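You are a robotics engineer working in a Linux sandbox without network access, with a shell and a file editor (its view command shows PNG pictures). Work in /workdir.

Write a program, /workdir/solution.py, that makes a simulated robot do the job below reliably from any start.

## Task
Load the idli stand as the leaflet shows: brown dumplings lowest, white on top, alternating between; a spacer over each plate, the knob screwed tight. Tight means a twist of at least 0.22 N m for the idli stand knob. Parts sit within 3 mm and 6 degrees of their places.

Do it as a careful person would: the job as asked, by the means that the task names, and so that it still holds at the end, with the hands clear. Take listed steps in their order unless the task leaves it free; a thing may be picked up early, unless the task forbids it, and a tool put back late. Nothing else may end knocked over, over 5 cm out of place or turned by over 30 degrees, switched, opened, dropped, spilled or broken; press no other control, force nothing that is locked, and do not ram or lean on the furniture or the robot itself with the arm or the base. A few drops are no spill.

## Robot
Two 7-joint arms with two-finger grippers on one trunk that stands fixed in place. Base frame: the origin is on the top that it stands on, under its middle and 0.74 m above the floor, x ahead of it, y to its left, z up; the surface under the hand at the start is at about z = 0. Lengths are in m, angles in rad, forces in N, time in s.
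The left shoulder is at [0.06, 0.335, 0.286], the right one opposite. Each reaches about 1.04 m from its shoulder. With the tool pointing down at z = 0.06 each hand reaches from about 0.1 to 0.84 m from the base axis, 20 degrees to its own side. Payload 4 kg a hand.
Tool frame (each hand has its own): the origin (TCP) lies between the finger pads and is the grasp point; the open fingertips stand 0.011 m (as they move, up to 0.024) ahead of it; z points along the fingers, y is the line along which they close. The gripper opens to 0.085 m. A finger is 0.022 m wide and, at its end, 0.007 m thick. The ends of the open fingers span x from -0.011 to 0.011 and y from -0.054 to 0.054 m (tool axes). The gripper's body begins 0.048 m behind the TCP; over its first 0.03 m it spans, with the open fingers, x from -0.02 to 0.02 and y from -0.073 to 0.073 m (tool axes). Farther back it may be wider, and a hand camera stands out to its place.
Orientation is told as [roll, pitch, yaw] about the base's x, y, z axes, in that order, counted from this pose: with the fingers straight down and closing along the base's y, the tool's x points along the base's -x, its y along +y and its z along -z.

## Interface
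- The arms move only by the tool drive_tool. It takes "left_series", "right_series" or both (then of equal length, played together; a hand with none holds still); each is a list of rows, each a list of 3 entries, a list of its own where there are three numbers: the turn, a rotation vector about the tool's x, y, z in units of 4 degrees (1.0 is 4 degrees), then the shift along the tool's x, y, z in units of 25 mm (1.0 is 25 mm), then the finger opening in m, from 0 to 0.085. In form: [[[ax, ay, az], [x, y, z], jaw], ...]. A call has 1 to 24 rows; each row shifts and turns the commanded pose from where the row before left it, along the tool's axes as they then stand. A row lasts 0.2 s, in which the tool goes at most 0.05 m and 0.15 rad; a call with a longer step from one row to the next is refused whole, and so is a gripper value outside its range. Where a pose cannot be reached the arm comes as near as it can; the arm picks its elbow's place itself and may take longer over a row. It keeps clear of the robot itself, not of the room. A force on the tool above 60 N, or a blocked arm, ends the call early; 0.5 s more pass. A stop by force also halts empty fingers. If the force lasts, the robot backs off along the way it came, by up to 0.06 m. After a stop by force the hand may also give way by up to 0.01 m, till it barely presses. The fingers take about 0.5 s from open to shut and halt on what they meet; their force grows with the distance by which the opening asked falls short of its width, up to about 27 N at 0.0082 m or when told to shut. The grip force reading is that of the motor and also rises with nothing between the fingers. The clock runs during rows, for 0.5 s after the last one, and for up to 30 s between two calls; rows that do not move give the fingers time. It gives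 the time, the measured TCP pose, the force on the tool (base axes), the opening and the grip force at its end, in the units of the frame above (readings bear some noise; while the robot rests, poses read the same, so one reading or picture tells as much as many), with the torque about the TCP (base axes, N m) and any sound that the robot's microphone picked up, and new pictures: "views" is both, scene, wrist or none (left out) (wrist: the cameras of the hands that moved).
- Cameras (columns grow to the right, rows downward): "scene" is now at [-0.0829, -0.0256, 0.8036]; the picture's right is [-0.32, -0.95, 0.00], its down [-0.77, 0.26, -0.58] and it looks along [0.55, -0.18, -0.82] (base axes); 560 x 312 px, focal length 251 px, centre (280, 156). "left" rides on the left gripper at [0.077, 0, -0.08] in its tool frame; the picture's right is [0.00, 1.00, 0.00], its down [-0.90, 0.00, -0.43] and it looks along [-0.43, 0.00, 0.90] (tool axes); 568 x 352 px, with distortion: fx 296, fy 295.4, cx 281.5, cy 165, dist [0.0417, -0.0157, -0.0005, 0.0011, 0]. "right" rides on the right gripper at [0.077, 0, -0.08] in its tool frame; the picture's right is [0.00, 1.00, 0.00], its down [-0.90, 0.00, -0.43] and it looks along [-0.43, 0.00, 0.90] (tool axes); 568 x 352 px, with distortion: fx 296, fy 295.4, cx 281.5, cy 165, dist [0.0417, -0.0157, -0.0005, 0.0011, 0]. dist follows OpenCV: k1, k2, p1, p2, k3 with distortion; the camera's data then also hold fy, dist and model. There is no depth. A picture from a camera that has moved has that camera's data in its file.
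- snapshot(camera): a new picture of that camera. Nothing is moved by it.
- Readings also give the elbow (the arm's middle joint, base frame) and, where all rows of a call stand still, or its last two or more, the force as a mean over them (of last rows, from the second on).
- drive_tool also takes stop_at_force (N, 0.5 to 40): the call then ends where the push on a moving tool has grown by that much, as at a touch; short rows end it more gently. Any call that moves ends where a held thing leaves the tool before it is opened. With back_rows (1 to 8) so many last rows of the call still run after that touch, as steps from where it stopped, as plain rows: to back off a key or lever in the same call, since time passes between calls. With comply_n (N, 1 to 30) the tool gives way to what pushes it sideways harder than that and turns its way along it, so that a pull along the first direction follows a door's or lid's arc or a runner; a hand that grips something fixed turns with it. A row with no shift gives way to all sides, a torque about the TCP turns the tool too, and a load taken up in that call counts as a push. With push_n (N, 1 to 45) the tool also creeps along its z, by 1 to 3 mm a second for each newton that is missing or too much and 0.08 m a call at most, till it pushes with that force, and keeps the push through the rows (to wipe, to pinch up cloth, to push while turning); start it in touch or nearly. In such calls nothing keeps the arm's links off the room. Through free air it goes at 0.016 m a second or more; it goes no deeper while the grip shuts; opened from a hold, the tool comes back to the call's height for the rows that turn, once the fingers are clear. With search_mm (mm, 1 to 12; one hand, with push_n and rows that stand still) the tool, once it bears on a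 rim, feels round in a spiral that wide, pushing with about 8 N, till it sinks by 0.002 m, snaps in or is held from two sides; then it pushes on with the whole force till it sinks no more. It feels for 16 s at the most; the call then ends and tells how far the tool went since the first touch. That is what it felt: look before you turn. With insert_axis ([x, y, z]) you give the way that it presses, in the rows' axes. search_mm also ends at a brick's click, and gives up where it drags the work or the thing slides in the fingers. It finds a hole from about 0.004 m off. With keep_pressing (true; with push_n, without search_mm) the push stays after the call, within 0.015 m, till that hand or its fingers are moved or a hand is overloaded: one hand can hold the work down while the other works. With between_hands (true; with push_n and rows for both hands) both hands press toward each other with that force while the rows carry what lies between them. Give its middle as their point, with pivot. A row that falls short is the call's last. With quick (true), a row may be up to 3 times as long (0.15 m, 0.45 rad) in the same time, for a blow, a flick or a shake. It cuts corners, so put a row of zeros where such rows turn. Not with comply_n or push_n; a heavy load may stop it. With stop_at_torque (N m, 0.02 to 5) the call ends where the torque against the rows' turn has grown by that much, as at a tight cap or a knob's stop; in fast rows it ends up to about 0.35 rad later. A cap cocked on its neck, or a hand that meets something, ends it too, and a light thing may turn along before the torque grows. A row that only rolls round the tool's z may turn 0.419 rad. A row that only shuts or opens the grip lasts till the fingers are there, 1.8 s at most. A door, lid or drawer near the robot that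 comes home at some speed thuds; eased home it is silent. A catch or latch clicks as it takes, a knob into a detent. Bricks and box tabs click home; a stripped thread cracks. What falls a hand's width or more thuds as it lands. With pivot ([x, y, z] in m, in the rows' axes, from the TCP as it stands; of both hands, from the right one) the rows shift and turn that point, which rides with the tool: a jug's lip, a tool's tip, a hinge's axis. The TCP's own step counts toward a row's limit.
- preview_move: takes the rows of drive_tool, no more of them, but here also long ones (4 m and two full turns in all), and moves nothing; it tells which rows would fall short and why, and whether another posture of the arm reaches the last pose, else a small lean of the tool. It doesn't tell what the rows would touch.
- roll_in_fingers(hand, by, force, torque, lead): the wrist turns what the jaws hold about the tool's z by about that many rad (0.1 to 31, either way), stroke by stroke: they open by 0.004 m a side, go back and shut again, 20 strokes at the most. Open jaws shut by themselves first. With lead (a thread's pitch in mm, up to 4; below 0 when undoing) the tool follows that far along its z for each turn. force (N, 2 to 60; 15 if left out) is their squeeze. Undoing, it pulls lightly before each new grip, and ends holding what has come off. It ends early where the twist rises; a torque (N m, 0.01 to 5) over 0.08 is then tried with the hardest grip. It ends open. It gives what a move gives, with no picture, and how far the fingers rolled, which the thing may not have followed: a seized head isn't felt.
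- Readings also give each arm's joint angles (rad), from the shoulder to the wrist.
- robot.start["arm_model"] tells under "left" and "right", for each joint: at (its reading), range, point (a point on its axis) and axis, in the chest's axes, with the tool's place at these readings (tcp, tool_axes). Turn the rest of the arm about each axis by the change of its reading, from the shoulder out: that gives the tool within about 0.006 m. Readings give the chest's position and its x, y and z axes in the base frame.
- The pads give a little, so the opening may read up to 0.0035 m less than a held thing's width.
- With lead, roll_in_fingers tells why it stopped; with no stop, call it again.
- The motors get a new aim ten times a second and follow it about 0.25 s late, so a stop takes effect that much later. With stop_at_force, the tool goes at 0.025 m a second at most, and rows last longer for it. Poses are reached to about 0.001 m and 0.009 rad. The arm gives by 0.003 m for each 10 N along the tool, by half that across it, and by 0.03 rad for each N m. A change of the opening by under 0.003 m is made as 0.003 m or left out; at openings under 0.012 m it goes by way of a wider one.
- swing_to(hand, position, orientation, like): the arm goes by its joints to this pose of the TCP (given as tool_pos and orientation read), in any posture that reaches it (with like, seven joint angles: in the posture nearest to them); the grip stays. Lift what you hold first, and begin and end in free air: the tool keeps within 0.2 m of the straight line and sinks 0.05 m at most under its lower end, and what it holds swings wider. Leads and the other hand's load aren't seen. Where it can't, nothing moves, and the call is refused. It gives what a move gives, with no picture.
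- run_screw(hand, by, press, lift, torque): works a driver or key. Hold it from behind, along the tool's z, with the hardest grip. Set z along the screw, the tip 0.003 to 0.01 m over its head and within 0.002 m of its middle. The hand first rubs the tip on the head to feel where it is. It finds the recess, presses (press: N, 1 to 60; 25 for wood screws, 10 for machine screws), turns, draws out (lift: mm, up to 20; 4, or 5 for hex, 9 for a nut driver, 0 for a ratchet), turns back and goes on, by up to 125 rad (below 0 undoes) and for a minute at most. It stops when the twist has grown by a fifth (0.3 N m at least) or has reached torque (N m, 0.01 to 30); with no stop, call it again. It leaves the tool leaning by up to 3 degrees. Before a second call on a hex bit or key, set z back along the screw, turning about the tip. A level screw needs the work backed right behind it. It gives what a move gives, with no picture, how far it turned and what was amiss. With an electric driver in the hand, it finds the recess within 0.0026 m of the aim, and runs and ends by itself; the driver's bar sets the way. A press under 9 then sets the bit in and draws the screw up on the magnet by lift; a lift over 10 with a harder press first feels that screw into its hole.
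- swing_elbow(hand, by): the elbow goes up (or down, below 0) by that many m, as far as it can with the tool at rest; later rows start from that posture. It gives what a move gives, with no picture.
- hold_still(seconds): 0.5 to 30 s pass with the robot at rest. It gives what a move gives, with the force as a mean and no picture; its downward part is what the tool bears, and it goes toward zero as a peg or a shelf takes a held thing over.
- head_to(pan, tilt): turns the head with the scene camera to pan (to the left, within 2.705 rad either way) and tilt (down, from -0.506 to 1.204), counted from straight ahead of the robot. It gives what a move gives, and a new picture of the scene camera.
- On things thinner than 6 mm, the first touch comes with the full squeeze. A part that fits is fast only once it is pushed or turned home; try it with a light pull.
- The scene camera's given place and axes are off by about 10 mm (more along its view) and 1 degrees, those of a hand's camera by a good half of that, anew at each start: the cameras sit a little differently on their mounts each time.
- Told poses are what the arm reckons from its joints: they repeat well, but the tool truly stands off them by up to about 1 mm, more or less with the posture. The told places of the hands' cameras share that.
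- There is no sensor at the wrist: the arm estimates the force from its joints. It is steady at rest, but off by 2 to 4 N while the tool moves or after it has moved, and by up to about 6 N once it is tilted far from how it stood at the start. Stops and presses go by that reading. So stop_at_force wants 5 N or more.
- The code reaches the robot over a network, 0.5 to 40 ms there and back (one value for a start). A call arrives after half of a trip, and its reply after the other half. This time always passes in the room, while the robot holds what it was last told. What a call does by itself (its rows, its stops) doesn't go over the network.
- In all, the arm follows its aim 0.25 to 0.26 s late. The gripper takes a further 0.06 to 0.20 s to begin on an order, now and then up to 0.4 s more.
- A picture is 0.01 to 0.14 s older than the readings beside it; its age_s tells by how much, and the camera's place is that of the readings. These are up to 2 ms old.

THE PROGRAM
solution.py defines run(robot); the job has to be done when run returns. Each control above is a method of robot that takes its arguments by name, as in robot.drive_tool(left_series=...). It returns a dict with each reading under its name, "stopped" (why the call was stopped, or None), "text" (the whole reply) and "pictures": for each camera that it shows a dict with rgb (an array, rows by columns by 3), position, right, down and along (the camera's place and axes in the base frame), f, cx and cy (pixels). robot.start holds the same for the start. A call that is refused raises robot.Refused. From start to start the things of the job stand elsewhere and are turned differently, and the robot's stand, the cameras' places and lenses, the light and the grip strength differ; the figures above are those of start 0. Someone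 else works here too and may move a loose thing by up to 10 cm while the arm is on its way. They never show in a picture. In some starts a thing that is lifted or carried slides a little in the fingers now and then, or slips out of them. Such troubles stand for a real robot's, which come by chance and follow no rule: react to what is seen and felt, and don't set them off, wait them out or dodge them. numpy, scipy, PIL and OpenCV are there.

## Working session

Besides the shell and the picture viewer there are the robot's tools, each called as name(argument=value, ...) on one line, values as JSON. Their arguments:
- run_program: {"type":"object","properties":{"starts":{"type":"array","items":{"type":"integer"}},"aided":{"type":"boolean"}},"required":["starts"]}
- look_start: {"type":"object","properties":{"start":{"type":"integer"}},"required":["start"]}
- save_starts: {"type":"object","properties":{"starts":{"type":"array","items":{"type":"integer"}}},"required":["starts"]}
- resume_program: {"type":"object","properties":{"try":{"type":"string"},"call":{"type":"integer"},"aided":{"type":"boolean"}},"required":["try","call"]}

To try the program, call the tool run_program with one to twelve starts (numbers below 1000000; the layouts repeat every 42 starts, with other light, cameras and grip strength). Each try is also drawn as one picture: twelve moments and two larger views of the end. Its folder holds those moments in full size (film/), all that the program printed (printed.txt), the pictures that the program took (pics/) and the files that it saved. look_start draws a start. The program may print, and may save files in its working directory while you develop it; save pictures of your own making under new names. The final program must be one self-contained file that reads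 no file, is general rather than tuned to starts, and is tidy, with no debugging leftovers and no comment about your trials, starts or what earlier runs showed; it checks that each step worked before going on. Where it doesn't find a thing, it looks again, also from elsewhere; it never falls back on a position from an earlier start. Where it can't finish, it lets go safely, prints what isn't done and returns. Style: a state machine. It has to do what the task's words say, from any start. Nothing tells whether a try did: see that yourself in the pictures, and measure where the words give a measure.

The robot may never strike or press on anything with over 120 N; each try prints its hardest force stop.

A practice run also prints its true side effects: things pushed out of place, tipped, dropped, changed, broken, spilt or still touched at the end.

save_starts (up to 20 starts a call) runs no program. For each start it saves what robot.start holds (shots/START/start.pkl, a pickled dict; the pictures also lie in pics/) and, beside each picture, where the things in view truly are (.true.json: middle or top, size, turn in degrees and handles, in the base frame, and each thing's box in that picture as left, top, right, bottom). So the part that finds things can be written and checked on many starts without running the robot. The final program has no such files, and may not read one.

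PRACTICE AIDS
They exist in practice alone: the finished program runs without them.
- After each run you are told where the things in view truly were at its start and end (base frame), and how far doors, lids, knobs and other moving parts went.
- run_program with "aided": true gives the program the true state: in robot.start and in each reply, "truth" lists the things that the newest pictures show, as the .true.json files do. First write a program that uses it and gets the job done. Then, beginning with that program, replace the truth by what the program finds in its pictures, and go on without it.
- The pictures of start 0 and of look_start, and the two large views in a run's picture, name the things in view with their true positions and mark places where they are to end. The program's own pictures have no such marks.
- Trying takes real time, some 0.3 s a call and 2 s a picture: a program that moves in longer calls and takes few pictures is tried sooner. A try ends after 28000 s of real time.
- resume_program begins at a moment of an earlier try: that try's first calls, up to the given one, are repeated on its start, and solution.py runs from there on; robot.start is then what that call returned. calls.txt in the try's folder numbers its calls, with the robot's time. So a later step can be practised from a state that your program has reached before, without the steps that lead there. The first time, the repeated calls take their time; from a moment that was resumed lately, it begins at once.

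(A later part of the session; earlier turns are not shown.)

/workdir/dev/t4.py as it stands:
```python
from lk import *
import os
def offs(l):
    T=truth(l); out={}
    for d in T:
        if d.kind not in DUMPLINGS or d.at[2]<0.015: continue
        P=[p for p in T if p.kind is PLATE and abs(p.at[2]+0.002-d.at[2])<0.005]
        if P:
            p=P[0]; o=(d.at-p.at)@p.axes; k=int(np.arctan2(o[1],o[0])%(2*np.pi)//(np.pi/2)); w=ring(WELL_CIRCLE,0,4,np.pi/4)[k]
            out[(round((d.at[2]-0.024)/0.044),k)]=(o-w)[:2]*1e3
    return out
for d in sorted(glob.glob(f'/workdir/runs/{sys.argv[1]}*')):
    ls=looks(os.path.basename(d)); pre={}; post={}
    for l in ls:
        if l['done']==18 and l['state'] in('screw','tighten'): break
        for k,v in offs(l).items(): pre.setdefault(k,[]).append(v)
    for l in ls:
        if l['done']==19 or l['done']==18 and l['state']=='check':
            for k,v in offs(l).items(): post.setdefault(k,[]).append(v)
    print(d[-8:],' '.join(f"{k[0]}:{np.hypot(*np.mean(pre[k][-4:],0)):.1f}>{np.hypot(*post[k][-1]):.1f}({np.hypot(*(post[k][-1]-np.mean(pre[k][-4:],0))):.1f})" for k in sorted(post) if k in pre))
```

```bash
cd /workdir/runs; for s in 147 145 148; do echo == $s; grep -n -A40 -E "^choose.*#18" 079_start$s/log.txt | cut -c1-200 | head -50; done; cat ../dev/t6.py
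```

```text
== 147
178:choose [540] looks 101-100 t880 r763 #18 white dumpling left lean 0/0 cost 2.9 from [ 385.3 -196.2    4. ] to [470.8 157.8 112. ] -> REVIEW
179-   rev 101 white 0.9 sup 1.00 shown 1.00 True TRUE 1.1 tilt 0
180-   rev 101 white 0.3 sup 0.94 shown 1.00 True 
181-   rev 101 white 0.7 sup 0.98 shown 1.00 True TRUE 0.5 tilt 0
182-   rev 101 white 1.1 sup 1.00 shown 1.00 True 
183-review [540] looks 101-101 t882 r765 
184:choose [542] looks 102-101 t882 r768 #18 knob left lean 40/40 cost 2.3 from [142.6 202.7   0. ] to [210. 173.   0.] -> PICK
185-   part err n/a
186-   hold 0.0355 31.2
187-   load 103 True before n/a after n/a w 0.0355 31.5
188-carry [551] looks 103-103 t908 r783 top err [ 0.3  0.2 -0. ] yaw-0.2 tilt0/0
189-     * 557 drive_tool stopped in row 10 (left hand): the force on the tool changed by as much as   [214.5 170.   32.6] F [-0.5, 1.1, 0.7] Tz 0.13 w 0.0355 30.5
190:choose [561] looks 105-104 t918 r793 #18 knob right lean 0/0 cost 0.9 from [208.6 173.6   0. ] to [427.3 143.2 154. ] -> CALIBRATE
191-   mount [0.07, 0.07, -0.1] [-0.4  2.1  2.2] scatter 0.31 [12, 12, 11, 11, 12, 11, 11]
192-calibrate [561] looks 105-112 t994 r839 
193:choose [582] looks 113-112 t994 r840 #18 knob right lean 0/0 cost 0.8 from [208.6 173.6   0. ] to [427.3 143.2 154. ] -> PICK
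194-   part err n/a
195-   hold 0.0355 31.1
196-   load 114 True before n/a after n/a w 0.0355 30.5
197-carry [589] looks 114-114 t1012 r850 top err [ 1. -1. -0.] yaw0.2 tilt0/0
198-     * 599 drive_tool stopped in row 5 (right hand): the force on the tool changed by as much as   [428.6 140.9 193.3] F [-0.5, -1.0, 4.5] Tz 0.1 w 0.0355 31.0
199-screw [592] looks 115-115 t1033 r873 2nd top err [ 0.6  3.4 -0. ] yaw-2.9 tilt0/0
200-   hold 0.0355 30.0
201-   stroke 4.77 of 5.23 step 0.20 False z 190.5 -> 189.5 F -4.1 -> -4.0 Tz -0.01 0.0355 30.7
202-run_down [605] looks 116-115 t1052 r891 
203-   hold 0.0355 30.6
204-   stroke 4.87 of 5.31 step 0.20 False z 190.7 -> 189.6 F -4.4 -> -2.5 Tz 0.10 0.0355 30.9
205-run_down [614] looks 116-115 t1070 r906 
206-   hold 0.0355 31.1
207-   stroke 4.95 of 5.38 step 0.20 False z 189.0 -> 188.0 F -5.3 -> -3.9 Tz -0.04 0.0355 30.9
208-run_down [623] looks 116-115 t1088 r920 
209-   hold 0.0355 31.0
210-   stroke 4.93 of 5.37 step 0.20 False z 189.0 -> 188.1 F -5.5 -> -3.5 Tz 0.08 0.0355 30.8
211-run_down [632] looks 116-115 t1108 r938 
212-   hold 0.0355 30.7
213-   stroke 4.95 of 5.38 step 0.20 False z 188.8 -> 187.9 F -4.8 -> -6.2 Tz -0.08 0.0355 30.7
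214-run_down [641] looks 116-115 t1127 r959 
215-   hold 0.0355 31.1
216-   stroke 3.53 of 3.79 step 0.20 False z 190.1 -> 189.4 F -4.4 -> -2.2 Tz -0.04 0.0355 30.7
217-run_down [650] looks 116-115 t1144 r974 
218-   hold 0.0355 31.0
219-   twist zero -0.07 step 0.1 n 29 mean -0.01 [0.02, 0.05, 0.08, 0.1, 0.1, 0.08, 0.11, 0.12, 0.17] F -9 z 188.4 plate [-139.0] knob []
220-   hold 0.0355 30.3
221-   twist zero -0.03 step 0.025 n 8 mean 0.11 [0.04, 0.08, 0.08, 0.11, 0.11, 0.16, 0.12, 0.22] F -13 z 188.6 plate [-139.0] knob []
222-   hold 0.0355 30.8
223-   twist zero -0.05 step 0.1 n 3 mean 0.20 [0.11, 0.22, 0.27] F -7 z 189.9 plate [-139.0] knob []
224-   hold 0.0355 31.2
225-   twist zero -0.09 step 0.025 n 8 mean 0.30 [0.35, 0.29, 0.32, 0.27, 0.34, 0.24, 0.26, 0.29] F -2 z 260.0 plate [-145.0] knob []
226-tighten [657] looks 116-115 t1249 r1069 
227-check [781] looks 116-116 t1249 r1069 goal-truth n/a top [ 0.6 -0.4 -0. ] yaw0.1 tilt0/0
== 145
179:choose [570] looks 95-94 t928 r793 #18 white dumpling right lean 10/10 cost 3.2 from [ 395. -201.    4.] to [306.1 200.2 112. ] -> REVIEW
180-   rev 95 white 0.3 sup 1.00 shown 1.00 True TRUE 0.4 tilt 0
181-   rev 95 white 0.8 sup 1.00 shown 1.00 True 
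182-   rev 95 white 1.2 sup 1.00 shown 1.00 True 
183-   rev 95 white 0.6 sup 1.00 shown 1.00 True TRUE 0.6 tilt 0
184-review [570] looks 95-95 t930 r795 
185:choose [572] looks 96-95 t930 r796 #18 knob left lean 0/0 cost 1.9 from [ 114.7 -122.    -0. ] to [267.3 174.7 154. ] -> PICK
186-   part err n/a
187-   hold 0.0351 26.7
188-   load 97 True before n/a after n/a w 0.0351 26.6
189-carry [582] looks 97-97 t957 r812 top err [-0.5 -0.3 -0. ] yaw0.0 tilt0/0
190-     * 592 drive_tool stopped in row 4 (left hand): the force on the tool changed by as much as w  [266.5 172.8 193.8] F [-0.6, -2.0, 0.1] Tz 0.23 w 0.0351 26.7
191-screw [585] looks 98-98 t978 r836 2nd top err [ 3.5  0.  -0. ] yaw0.8 tilt0/0
192-   hold 0.0356 26.4
193-   stroke 3.44 of 4.57 step 0.20 False z 188.3 -> 187.5 F -4.4 -> -3.9 Tz 0.14 0.0356 26.9
194-run_down [597] looks 99-98 t996 r852 
195-   hold 0.0351 26.4
196-   stroke 3.48 of 4.64 step 0.20 False z 188.8 -> 188.3 F -6.6 -> 1.5 Tz 0.01 0.0351 27.1
197-run_down [605] looks 99-98 t1011 r867 
198-   hold 0.0356 26.6
199-   stroke 3.43 of 4.62 step 0.20 False z 189.6 -> 188.9 F -6.0 -> -4.9 Tz 0.16 0.0356 27.1
200-run_down [613] looks 99-98 t1027 r881 
201-   hold 0.0356 27.5
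202-   stroke 3.41 of 4.61 step 0.20 False z 189.7 -> 188.9 F -5.9 -> -4.3 Tz 0.09 0.0356 26.8
203-run_down [621] looks 99-98 t1043 r898 
204-   hold 0.0356 26.7
205-   stroke 3.40 of 4.60 step 0.20 False z 189.1 -> 188.3 F -4.7 -> -3.2 Tz 0.09 0.0356 26.4
206-run_down [628] looks 99-98 t1057 r913 
207-   hold 0.0356 26.3
208-   stroke 3.44 of 4.63 step 0.20 False z 188.8 -> 187.9 F -6.1 -> -2.7 Tz 0.03 0.0356 26.5
209-run_down [635] looks 99-98 t1073 r930 
210-   hold 0.036 26.6
211-   stroke 1.96 of 2.63 step 0.20 False z 189.4 -> 188.9 F -3.3 -> -3.8 Tz 0.05 0.036 26.6
212-run_down [643] looks 99-98 t1086 r949 
213-   hold 0.0356 27.0
214-   twist zero 0.02 step 0.1 n 24 mean 0.07 [0.08, 0.08, -0.02, 0.04, 0.1, 0.13, 0.07, 0.14, 0.2] F -10 z 188.4 plate [-27.0] knob []
215-   hold 0.036 27.0
216-   twist zero 0.01 step 0.025 n 8 mean 0.17 [0.2, 0.09, 0.11, 0.12, 0.18, 0.19, 0.25, 0.2] F -10 z 189.7 plate [-27.0] knob []
217-   hold 0.0356 27.0
218-   twist zero 0.11 step 0.025 n 8 mean 0.10 [0.04, 0.11, 0.16, 0.05, 0.14, 0.05, 0.09, 0.12] F -7 z 188.7 plate [-27.0] knob []
219-   hold 0.0356 26.5
220-   twist zero 0.06 step 0.1 n 3 mean 0.16 [0.16, 0.14, 0.18] F -10 z 190.1 plate [-27.0] knob []
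221-   hold 0.0356 26.8
222-   twist zero 0.10 step 0.025 n 8 mean 0.23 [0.3, 0.21, 0.14, 0.17, 0.28, 0.25, 0.29, 0.22] F -10 z 189.0 plate [-28.0] knob []
223-   hold 0.036 26.3
224-   twist zero 0.06 step 0.025 n 8 mean 0.36 [0.3, 0.34, 0.31, 0.36, 0.43, 0.39, 0.33, 0.41] F 2 z 259.3 plate [-29.0] knob []
225-tighten [650] looks 99-98 t1227 r1070 
== 148
186:choose [523] looks 101-100 t931 r898 #18 white dumpling right lean 10/10 cost 3.7 from [486.4 175.3 112. ] to [485.6 172.3 112. ] -> REVIEW
187-   rev 101 white 0.8 sup 0.96 shown 1.00 True 
188-   rev 101 white 0.6 sup 0.90 shown 1.00 True 
189-   rev 101 white 0.8 sup 0.92 shown 1.00 True 
190-   rev 101 white 0.5 sup 1.00 shown 1.00 True TRUE 1.4 tilt 0
191-review [523] looks 101-101 t934 r900 
192:choose [525] looks 102-101 t934 r901 #18 knob right lean 0/0 cost 0.7 from [275.6 177.9   0. ] to [441.3 159.  154. ] -> PICK
193-   part err n/a
194-   hold 0.0356 41.6
195-   load 103 True before n/a after n/a w 0.0356 41.8
196-carry [533] looks 103-103 t949 r912 top err [ 0.5 -0.8 -0. ] yaw-0.4 tilt0/0
197-     * 544 drive_tool stopped in row 5 (right hand): the force on the tool changed by as much as   [441.9 159.9 192.1] F [0.8, -0.3, 1.4] Tz 0.08 w 0.0356 41.5
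198-screw [537] looks 104-104 t971 r938 2nd top err [ 0.8  2.3 -0. ] yaw-0.4 tilt0/0
199-   hold 0.0356 41.6
200-   stroke 4.90 of 5.27 step 0.20 False z 190.1 -> 189.4 F -4.7 -> -2.7 Tz -0.05 0.0356 41.8
201-run_down [550] looks 105-104 t990 r956 
202-   hold 0.0353 41.7
203-   stroke 5.06 of 5.43 step 0.20 False z 189.1 -> 188.1 F -4.6 -> -3.5 Tz -0.06 0.0353 41.9
204-run_down [559] looks 105-104 t1009 r970 
205-   hold 0.0356 40.0
206-   stroke 5.06 of 5.43 step 0.20 False z 188.8 -> 188.0 F -4.7 -> -2.6 Tz -0.12 0.0356 40.5
207-run_down [568] looks 105-104 t1027 r983 
208-   hold 0.0356 41.1
209-   stroke 5.08 of 5.43 step 0.20 False z 189.2 -> 187.9 F -5.0 -> -4.4 Tz -0.08 0.0356 40.9
210-run_down [577] looks 105-104 t1046 r1000 
211-   hold 0.0356 41.7
212-   stroke 5.13 of 5.46 step 0.20 False z 190.4 -> 189.2 F -4.9 -> -5.0 Tz -0.07 0.0356 42.1
213-run_down [586] looks 105-104 t1064 r1018 
214-   hold 0.0356 41.9
215-   stroke 3.02 of 3.17 step 0.20 False z 189.0 -> 188.3 F -4.9 -> -5.5 Tz -0.10 0.0356 41.4
216-run_down [594] looks 105-104 t1079 r1033 
217-   hold 0.0356 41.6
218-   twist zero -0.07 step 0.1 n 28 mean 0.05 [0.04, 0.04, 0.05, 0.12, 0.02, 0.04, 0.09, 0.13, 0.17] F -15 z 188.3 plate [-133.0] knob []
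219-   hold 0.0356 41.4
220-   twist zero -0.06 step 0.025 n 8 mean 0.25 [0.11, 0.21, 0.3, 0.23, 0.24, 0.29, 0.31, 0.28] F -1 z 256.8 plate [-133.0] knob []
221-tighten [602] looks 105-104 t1145 r1098 
222-check [678] looks 105-105 t1145 r1100 goal-truth n/a top [ 0.8  0.2 -0. ] yaw-0.3 tilt0/0
223-choose [679] looks 106-105 t1145 r1100 #19 knob right lean 0/0 cost 0.7 from [278.  176.6   0. ] to [441.3 159.  154. ] -> REVIEW
224-   rev 106 white 1.3 sup 1.00 shown 0.67 True 
225-   rev 106 white 0.2 sup 1.00 shown 1.00 True 
226-   rev 106 white 0.5 sup 1.00 shown 1.00 True 
227-   rev 106 white 0.9 sup 0.94 shown 0.75 True TRUE 1.1 tilt 0
228-   rev 107 white 1.0 sup 1.00 shown 0.75 True 
229-   rev 107 white 0.3 sup 1.00 shown 1.00 True 
230-   rev 107 white 0.6 sup 1.00 shown 1.00 True 
231-   rev 107 white 0.8 sup 1.00 shown 0.75 True TRUE 1.1 tilt 0
232-review [679] looks 106-107 t1159 r1108 
import sys; RUNS=sys.argv[1:]; sys.argv[1]='zzz'
from t4 import *
import re
for R in RUNS:
  for d in sorted(glob.glob(f'/workdir/runs/{R}*')):
    ls=looks(os.path.basename(d)); pre=[l for l in ls if l['done']==18 and l['state'] in('screw','carry','pick','review')]; post=[l for l in ls if l['done']==19 or l['done']==18 and l['state']=='check']
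    if not pre or not post: continue
    def top(l): return next((t for t in truth(l) if t.kind is PLATE and t.at[2]>0.1),None)
    a=next(filter(None,map(top,pre[::-1]))); b=next(filter(None,map(top,post)))
    A={};B={}
    for l in pre: A.update(offs(l))
    for l in post: B.update(offs(l))
    ks=[k for k in B if k in A]; D=np.array([B[k]-A[k] for k in ks]); tang=np.array([ring(1,0,4,np.pi/4+np.pi/2)[k[1]][:2] for k in ks])
    txt=open(d+'/log.txt').read(); st=re.findall(r'stroke (\S+) of (\S+) step (\S+) (\w+) .* Tz (\S+) \S+ (\S+)',txt)
    print(d[-12:],'dyaw %4.0f shift %.1f'%(wrap(b.yaw-a.yaw,2*np.pi)/DEG,gap(a.at,b.at)*1e3),'tang %4.1f'%(D*tang).sum(1).mean(),'rms %.1f'%np.sqrt((D**2).sum(1).mean()),'max end %.1f'%max(np.hypot(*B[k]) for k in ks),'grip',st[-1][-1] if st else '',len(st),' '.join(f"{s[0]}{'!' if s[3]=='True' else ''}" for s in st[6:]))
```

```bash
cd /workdir/src; sed -n 1,470p m_job.py
```

```text
# ---------------------------------------------------------------- the job

@dataclass(frozen=True)
class Step:
    """One part of the leaflet's build."""
    kind: Kind
    tier: int
    well: int = 0

    def __str__(self):
        return "the knob" if self.kind is KNOB else f"{self.kind.name} of tier {self.tier + 1}"


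FILLINGS = ((BROWN,) * 4, (BROWN, WHITE) * 2, (WHITE,) * 4)
RECIPE = [step for tier, filling in enumerate(FILLINGS) for step in (
    Step(PLATE, tier), Step(SPACER, tier), *(Step(kind, tier, well) for well, kind in enumerate(filling)))]
RECIPE.append(Step(KNOB, len(FILLINGS)))

MOST_FUMBLES, MOST_TRIES, MOST_TROUBLES, MOST_TRANSFERS, MOST_REDONE = 3, 12, 60, 25, 4
SNUG = (0.0018, 0.0026)                     # how far off its well's middle a dumpling may be: at first, after setbacks
STILL_SNUG = (0.0020, 0.0023, 0.0026)       # the same at a review, by the mean of one, two and three views
KNOB_RUN = 35.5                             # rad that the knob turns, at the least, from the thread's start to its seat
SEAT_TWIST, TIGHT_TWIST = 0.13, 0.24        # N m at which the knob counts as seated, and as tight
PRESS_SHARES = (0.33, 0.4, 0.25, 0.5)       # of the grip force: the press on the knob keeps the stand from turning
NEAR_SHIFTS = np.vstack([ring(radius, 0, 16) for radius in (0.02, 0.03, 0.04, 0.046)])     # of the stand
FAR_SHIFTS = np.vstack([ring(radius, 0, 16) for radius in (0.07, 0.10, 0.13, 0.16)])

State = Enum("State", "SURVEY SEARCH LOCATE INSPECT CALIBRATE CHOOSE AIM PICK CARRY THREAD FILL SCREW RUN_DOWN "
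                      "TIGHTEN CHECK REVIEW RECOVER PUT_BACK SET_DOWN FINISH GIVE_UP END")


class Job:
    """The state machine. Each state is the method of that name, and returns the next state."""

    def __init__(self, robot):
        self.rig = Rig(robot)
        self.world = World({side: hand.arm for side, hand in self.rig.hands.items()})
        self.hand = self.rig.hands["right"]     # the hand at work; the other one is parked
        self.plan = None                        # the transfer under way
        self.cut_off = []                       # (side, joints) of postures to which no way was found
        self.placed = {}                        # step of the recipe: the part that has been seen in its place
        self.review_due = False                 # whether the top plate's dumplings may have been disturbed
        self.redone = 0                         # steps that a review has taken back
        self.tries = 0                          # setbacks at the present step
        self.fumbles = 0                        # setbacks with the part that is in the hand
        self.troubles = 0
        self.transfers = 0                      # parts that were moved to other places than the stand
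        self.hints = []                         # where missing parts were last known to be
        self.searches = 0                       # searches that did not find every part
        self.written_off = 0                    # parts that the last search did not find
        self.unsure = False                     # whether a part went to the stand and has not been checked
        self.astray = False                     # whether the stand was missed at its place
        self.free_run = 0.0                     # how far the knob is sure to turn before it seats
        self.tight = False                      # whether the knob's twist has measured tight

    def run(self):
        state = State.SURVEY
        while state is not State.END:
            try:
                state = getattr(self, state.name.lower())()
            except SETBACKS as trouble:
                print(f"{state.name}: {trouble}")
                self.tries += 1
                self.troubles += 1
                if state in (State.FINISH, State.GIVE_UP):
                    state = State.END
                elif self.tries > MOST_TRIES or self.troubles > MOST_TROUBLES:
                    state = State.GIVE_UP
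                else:
                    state = State.RECOVER if self.world.tray else State.SURVEY

    # ------------------------------------------------------------ helpers

    @property
    def step(self):
        """The first step of the recipe that is not done, or None."""
        return next((step for step in RECIPE if step not in self.placed), None)

    def joints(self):
        return {side: hand.joints for side, hand in self.rig.hands.items()}

    def goal(self, step=None):
        """Where the part of a step, or of the present one, belongs by the latest look at the stand."""
        step, top = step or self.step, self.world.top()
        seat = at_height(top.at, COLLAR_TOP + TIER * step.tier)
        if step.kind is PLATE:
            first = self.world.stack[0] if self.world.stack else top
            return Thing(PLATE, seat, turn(2, first.yaw + 45 * DEG * step.tier))
        if step.kind in DUMPLINGS:
            return Thing(step.kind, well_of(top, step.well))
        return Thing(step.kind, seat + HUB_TOP * UP * (step.kind is SPACER))

    def snug(self):
        return np.interp(self.tries, (0, 3), SNUG)

    def building(self):
        """Whether the transfer under way goes onto the stand, rather than to a spot on the table."""
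        return self.world.on_stand(self.plan.goal)

    def follow(self, hand, goal, obstacles):
        """Swings a hand to a posture; False if there is no free way."""
        if travel_cost(hand.joints, goal) < 0.02:
            return True
        upright = hand.pose[1].T @ UP if hand.load else None
        stops = route(hand.arm, obstacles, hand.joints, goal, hand.balls(), upright)
        for joints in stops or []:
            hand.swing(joints)
        return stops is not None

    def park(self, hand):
        other, rest = self.rig.hands[opposite(hand.side)], self.world.parked[hand.side]
        if travel_cost(hand.joints, rest) > 0.3 and not self.follow(
                hand, rest, self.world.obstacles((other.side, other.joints))):
            raise Trouble(f"no free way to park the {hand.side} arm")

    def try_travel(self, side, joints):
        """Makes this the hand at work and takes it to a posture; False if there is no free way."""
        self.park(self.rig.hands[opposite(side)])
        self.hand = self.rig.hands[side]
        return self.follow(self.hand, joints, self.world.around(side))

    def travel(self, side, joints):
        if not self.try_travel(side, joints):
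            raise Trouble(f"no free way for the {side} arm")

    def reluctance(self, side):
        """A cost for changing to the other hand; a higher one if its camera has yet to be measured."""
        if side == self.hand.side:
            return 0.0
        return 1.5 if self.rig.hands[side].mount is None and self.hand.mount is not None else 0.5

    def tour(self, side, choices):
        """Pictures from some of these postures, each as unlike the earlier ones as can be."""
        choices = np.reshape(choices, (-1, 7))
        positions, axes = self.world.arms[side].forward(choices)[:2]
        traits = np.c_[axes[:, :, 0], 2 * axes[:, :, 2], 6 * positions]
        novelty = np.full(len(choices), 3.0)
        for _ in range(min(len(choices), 10)):
            best = np.argmax(novelty - 0.12 * travel_cost(choices, self.rig.hands[side].joints))
            novelty = np.minimum(novelty, np.linalg.norm(traits - traits[best], axis=1))
            if self.try_travel(side, choices[best]):
                yield self.hand.look()

    def look_at(self, point, distance, sides=SIDES, leans=(20, 40, 60), part=None):
        """A picture of a point, by the hand that gets one most easily; None if neither does.

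        With `part`, nothing may stand between the camera and that part.
        """
        options = []
        for side in sides:
            now = self.rig.hands[side].joints
            rated = [(cost + 0.3 * travel_cost(joints, now) + self.reluctance(side), side, joints)
                     for cost, joints in self.world.viewpoints(side, point, distance, leans)
                     if part is None or self.world.in_sight(side, joints, part)]
            options += sorted(rated, key=itemgetter(0))[:12:4]
        for _, side, joints in sorted(options, key=itemgetter(0)):
            if self.try_travel(side, joints):
                return self.hand.look()
        return None

    def aim_anew(self, goal):
        """Gives the held part another goal; False if the hand has no good way down to it."""
        world, hand, plan = self.world, self.hand, self.plan
        headings = HEADINGS
        if world.keyed(goal):
            headings = plan.pick_heading + goal.yaw - plan.part.yaw + np.arange(4) * 90 * DEG
        rated = world.approaches(hand.side, goal, plan.place_lean, headings, world.around(hand.side))
        costs = finite(rated.cost + 0.3 * travel_cost(rated.joints, hand.joints)).ravel()
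        if costs.min() < 7:
            plan.goal, plan.place_joints = goal, rated.joints.reshape(-1, 7)[costs.argmin()]
        return costs.min() < 7

    def observe(self, view):
        before = list(self.world.loose)
        self.world.observe(view)
        self.hints += [part.at for part in before if part not in self.world.loose]

    def forget(self, part):
        """Strikes a part off the list, so that it is looked for anew."""
        if part in self.world.loose:
            self.world.loose.remove(part)
        self.world.fallen |= part.upset or bool(self.world.plate_under(part))
        self.hints.append(part.at)

    def missing(self):
        return sum(max(self.world.lacking(kind), 0) for kind in SUPPLY) + (self.world.stand is None)

    # ------------------------------------------------------------ getting to know the table

    def survey(self):
        """Finds the table, the leaflet and the tray, and gets both arms out of the way."""
        world = self.world
        views = [self.rig.masked(View(self.rig.robot.snapshot(camera="scene")["pictures"]["scene"]))]
        for hand in self.rig.hands.values():
            hand.move(at_height(hand.pose[0], 0.45), step=0.04)
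        views += [self.rig.look_from_head(pan, 0.95) for pan in (-0.7, 0.7, 0.0)]
        world.table, world.leaflet = find_leaflet(views, find_table(views))
        world.choose_parking()
        tray = find_tray(views, world.table.centre, 0.7, 0.006)
        view = self.look_at(world.leaflet.world((0, -LEAFLET_DEPTH / 2, 0)), 0.42)
        if view:
            rough, world.leaflet = world.leaflet, refine_leaflet([view], world.leaflet)
            world.table = Patch(world.table.centre + world.leaflet.centre - rough.centre,
                                world.leaflet.heading, TABLE_SIZE)
        self.look_at_tray(tray.centre)
        return State.SEARCH

    def look_at_tray(self, around):
        view = self.look_at(around, 0.40)
        if view is None:
            raise Trouble("neither hand can look at the tray")
        self.world.tray = find_tray([view], around, 0.24, 0.002)
        self.observe(view)

    def search(self):
        """Looks over the table, closer and from elsewhere each round, until no part is missing."""
        world, hints = self.world, []
        if world.lacking(BROWN) + world.lacking(WHITE) > 0 and any(world.tray.inset(hint) > 0 for hint in self.hints):
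            self.look_at_tray(world.tray.centre)
        for hint in reversed(self.hints):
            if len(hints) < 3 and all(gap(hint, other) > 0.08 for other in hints):
                hints.append(at_height(hint, 0))
        looks = [(hint, distance, None) for distance in (0.30, 0.40) for hint in hints]
        if world.fallen and world.stack:    # under the rim of the plates
            looks += [(point, 0.25, Thing(SPACER, point))
                      for point in world.stand.at + ring(PLATE.radius - 0.004, 0, 4, self.searches)]
        aside = 0.06 * min(self.searches, 1) * flat(2.4 * self.searches)
        for distance, columns, rows in ((0.40, (0, -0.3, 0.3), (0.08, -0.18)),
                                        (0.32, (-0.12, 0.12, -0.36, 0.36, -0.56, 0.56), (0.14, -0.08, -0.3))):
            looks += [(world.table.world((x, y, 0)) + aside, distance, None) for x in columns for y in rows]
        for point, distance, part in looks:
            if not self.missing():
                break
            view = self.look_at(point, distance, part=part)
            if view:
                self.observe(view)
        self.hints, self.written_off = [], self.missing()
        self.searches += self.written_off > 0
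        if world.stand is None or not self.candidates():
            world.fallen, world.mirages = world.stand is not None, []
            raise Trouble(f"nothing found for {self.step}" if world.stand else "the stand is not found")
        return State.CHOOSE

    def locate(self):
        """Looks for the stand round its last place. A bare stand that is not there is searched for anew."""
        world = self.world
        aside = 0.06 * min(self.tries // 2, 1) * flat(2.4 * self.tries)
        for distance, leans in ((0.42, (20, 40, 60)), (0.34, (20, 40, 60)), (0.48, (0, 20))):
            view = self.look_at(world.top().at + aside, distance, leans=leans)
            if view and world.follow_stand(view):
                self.astray = False
                return State.CHOOSE
        if world.mounted() == [world.stand]:
            self.hints.append(world.stand.at)
            world.stand, self.astray = None, False
        raise Trouble("the stand is not found")

    def inspect(self):
        """Looks at a part that has fallen from three sides, to learn how it lies."""
        world = self.world
        guess = next(part for part in world.loose if part.doubt)
        first = next(filter(None, (self.look_at(guess.middle, distance, part=part)
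                                   for part in (guess, None) for distance in (0.17, 0.28))), None)
        side, part = self.hand.side, None
        if first:
            choices = [joints for cost, joints in world.viewpoints(side, guess.middle, 0.20, (-25, -15, 60))
                       if cost < 7 and world.in_sight(side, joints, guess)]
            part = attitude([first, *islice(self.tour(side, choices), 2)], guess)
        world.loose.remove(guess)
        if part is None:
            world.mirages.append(guess)
            self.hints.append(guess.at)
        else:
            part.at[2] += world.floor(part) - part.bottom
            part.credit = 2
            world.loose.append(part)
        return State.CHOOSE

    def calibrate(self):
        """Measures how the camera sits on the hand, from several views of one plate."""
        world, side = self.world, self.plan.side
        offers = [(plate, [joints for distance in (0.19, 0.26, 0.37) for cost, joints in world.viewpoints(
            side, plate.middle, distance, (20, 42, 3)) if cost < 4])
            for plate in world.loose + [world.top()] if plate.kind is PLATE]
        offers = sorted((offer for offer in offers if len(offer[1]) >= 6),
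                        key=lambda offer: len(offer[1]) / (3 if offer[0] in world.stack else 1), reverse=True)
        if not offers:
            raise Trouble(f"the {side} hand has no good view of a plate")
        plate, choices = offers[self.tries % len(offers)]
        views, sightings = [], []
        for view in self.tour(side, choices):
            guess = Thing(PLATE, plate.at, sightings[0].thing.axes) if sightings else plate
            sighting = find_near(view, guess, STACKED, lambda s: recognised(s) and len(s.holes) >= 6)
            if sighting is None or gap(sighting.thing.at, plate.at) > 0.025:
                self.observe(view)
                if plate not in world.things():
                    raise Trouble("the plate to measure the camera by is not where it was")
            else:
                views.append(view)
                sightings.append(sighting)
            if len(views) == 7:
                break
        if len(views) < 4:
            raise Trouble("the plate's holes do not show well enough")
        first = sightings[0].thing
        level = Thing(PLATE, at_height(first.at, plate.at[2]), turn(2, first.yaw))
        mount, scatter = measure_mount(views, sightings, level)
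        if scatter > 1.6:
            raise Trouble("the pictures of the plate disagree")
        self.hand.mount = mount
        self.look_at_tray(world.tray.centre)
        return State.CHOOSE

    # ------------------------------------------------------------ deciding

    def candidates(self):
        """The loose parts that would do for the present step: any that lie on a plate, or else all."""
        world = self.world
        parts = [part for part in world.loose if part.kind is self.step.kind]
        strays = list(filter(world.on_stand, parts)) or list(filter(world.plate_under, parts))
        return sorted(strays or parts, key=lambda part: gap(part.at, self.goal().at))

    def workable(self, options):
        """The first of these transfers for which there is a free way; later ones after setbacks."""
        world, unlike = self.world, []
        for option in sorted(options, key=lambda option: option.cost + self.reluctance(option.side)):
            if all(option.side != other.side or travel_cost(option.pick_joints, other.pick_joints)
                   + travel_cost(option.place_joints, other.place_joints) > 0.8 for other in unlike):
                unlike.append(option)
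        unlike = [option for option in unlike if option.cost < unlike[0].cost + 4]
        skip = self.tries // 2 % max(len(unlike), 1)
        untried = (option for option in unlike[skip:] + unlike[:skip] if all(
            side != option.side or travel_cost(joints, option.pick_joints) > 0.4 for side, joints in self.cut_off))
        for option in islice(untried, 4):
            arm, part = world.arms[option.side], option.part
            position, axes = arm.forward(option.pick_joints)[:2]
            load = part.seen_from(position - world.hover(part), axes)
            now = self.rig.hands[option.side].joints
            if not route(arm, world.around(option.side), now, option.pick_joints, hand_balls(0.085)):
                self.cut_off.append((option.side, option.pick_joints))
            elif part.kind is STAND or route(
                    arm, world.around(option.side, [part]), option.pick_joints, option.place_joints,
                    np.vstack([hand_balls(part.kind.width), load.balls()]), axes.T @ UP):
                return option
        return None

    def first_workable(self, offers):
        """A workable transfer out of the first few of these lists of transfers that are not empty."""
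        return next(filter(None, map(self.workable, islice(filter(None, offers), 3))), None)

    def staging(self, part, goal=None):
        """A transfer that puts a part on a free spot, upright, and where it can be taken for a given goal."""
        world = self.world
        if part.upset:
            return self.workable(world.turnings(part, self.joints()))

        def leads_on(moved):
            onward = world.transfers(moved, goal, world.parked, [part])
            return bool(onward) and onward[0].cost < 5.5

        spots = (Thing(part.kind, point, turn(2, part.yaw))
                 for point in world.free_spots(part, (part.at + (goal or part).at) / 2, 25)
                 if gap(point, part.at) > 0.05)
        return self.first_workable(world.transfers(part, moved, self.joints())
                                   for moved in spots if goal is None or leads_on(moved))

    def stand_shift(self, shifts, ease):
        """A transfer that lifts the stand by its rod, by the first of these shifts after which it can be built on."""
        world, stand, goal = self.world, self.world.stand, self.goal()
        points = (stand.at + shift for shift in shifts
                  if world.stand_can_go(shift) and world.can_build_at(stand.at + shift, ease)
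                  and world.within_reach(Thing(goal.kind, goal.at + shift)))
        return self.first_workable(world.transfers(stand, Thing(STAND, point), self.joints(), world.stack)
                                   for point in points)

    def relocation(self):
        """A transfer that brings the stand into reach, by as short a way as will do."""
        return (self.stand_shift(NEAR_SHIFTS, 2.0) or self.stand_shift(NEAR_SHIFTS, 3.5)
                or self.stand_shift(FAR_SHIFTS, 2.0))

    def clearing(self, part):
        """A transfer that takes a neighbour away from a part that no hand can get at."""
        world = self.world
        rims = {other: gap(other.middle, part.middle) - other.kind.radius for other in world.loose if other is not part}
        if not world.on_stand(part):
            rims[world.stand] = gap(world.stand.at, part.middle) - world.top().kind.radius
        for other in sorted((other for other in rims if rims[other] < 0.06), key=rims.get)[:3]:
            if other is world.stand:
                shifts = sorted(NEAR_SHIFTS, key=lambda shift: -gap(other.at + shift, part.middle))
                plan = self.stand_shift(shifts[:len(shifts) // 4], 4.0)
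            else:
                plan = self.staging(other)
            if plan:
                part.doubt = bool(part.kind.rests)
                return plan
        return None

    def preparation(self):
        """A transfer that takes a small part away from the stand, before the plates make it hard to get at."""
        world = self.world
        for part in world.loose:
            if part.kind in (SPACER, KNOB) and not world.stays_in_reach(part):
                height = COLLAR_TOP + (len(FILLINGS) * TIER if part.kind is KNOB else HUB_TOP)
                plan = self.staging(part, Thing(part.kind, at_height(world.stand.at, height)))
                if plan:
                    return plan
        return None

    def ways_ahead(self, parts, goal):
        """Transfers that lead on to the present step, in their order of choice; None for each that cannot be made."""
        world = self.world
        yield from (self.staging(part) for part in world.loose if part.upset)
        if not world.can_build_at(world.stand.at, 6.5 if world.stack else 4.0):
            yield self.relocation()
        if not world.stack:
            yield self.preparation()
        yield from (self.workable(world.transfers(part, goal, self.joints())) for part in parts)
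        if world.within_reach(goal):
            yield from (self.staging(part, goal) for part in parts)
            yield from map(self.clearing, self.candidates())
        else:
            yield self.relocation()

    def choose(self):
        """Picks the next transfer: strays off the plates, toppled parts upright, then the recipe's step."""
        world, step = self.world, self.step
        if self.astray:
            return State.LOCATE
        if world.stand and any(part.doubt for part in world.loose):
            return State.INSPECT
        self.written_off = min(self.written_off, self.missing())
        if step and (self.missing() > self.written_off or not world.stand or not self.candidates()):
            return State.SEARCH
        if self.review_due and (not step or step.kind in (PLATE, KNOB)) and not any(map(world.on_stand, world.loose)):
            return State.REVIEW
        if not step:
            return State.FINISH
        goal, parts = self.goal(), [part for part in self.candidates() if not part.upset]
        self.cut_off = []
        in_the_way = [part for part in world.loose if part not in parts and (
            world.on_stand(part) or goal.kind is PLATE and world.plate_under(part))]
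        if not in_the_way and parts and goal.kind.rests and np.linalg.norm(parts[0].at - goal.at) < SNUG[0]:
            world.loose.remove(parts[0])
            return State.CHECK
        plans = map(self.staging, in_the_way) if in_the_way else self.ways_ahead(parts, goal)
        self.plan = next(filter(None, plans), None)
        if self.plan is None:
            for part in in_the_way or self.candidates():
                self.forget(part)
            raise Trouble(f"no way found to place {step}")
        if self.rig.hands[self.plan.side].mount is None:
            return State.CALIBRATE
        return State.AIM if self.plan.goal.kind is PLATE and self.building() else State.PICK

    # ------------------------------------------------------------ one transfer

    def aim(self):
        """Finds the rod from where the plate will be held, as the plate will hide it."""
        self.travel(self.plan.side, self.plan.place_joints)
        self.expect_stand(self.hand.look())
        return State.PICK

    def expect_stand(self, view):
        """Follows the stand in a picture, which has to show it where the transfer under way leads."""
        self.astray = self.world.follow_stand(view) is None
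        if self.astray or gap(self.goal().at, self.plan.goal.at) > 0.012:
            raise Trouble("the stand is not where it was")

    def sight_part(self, view, part):
```

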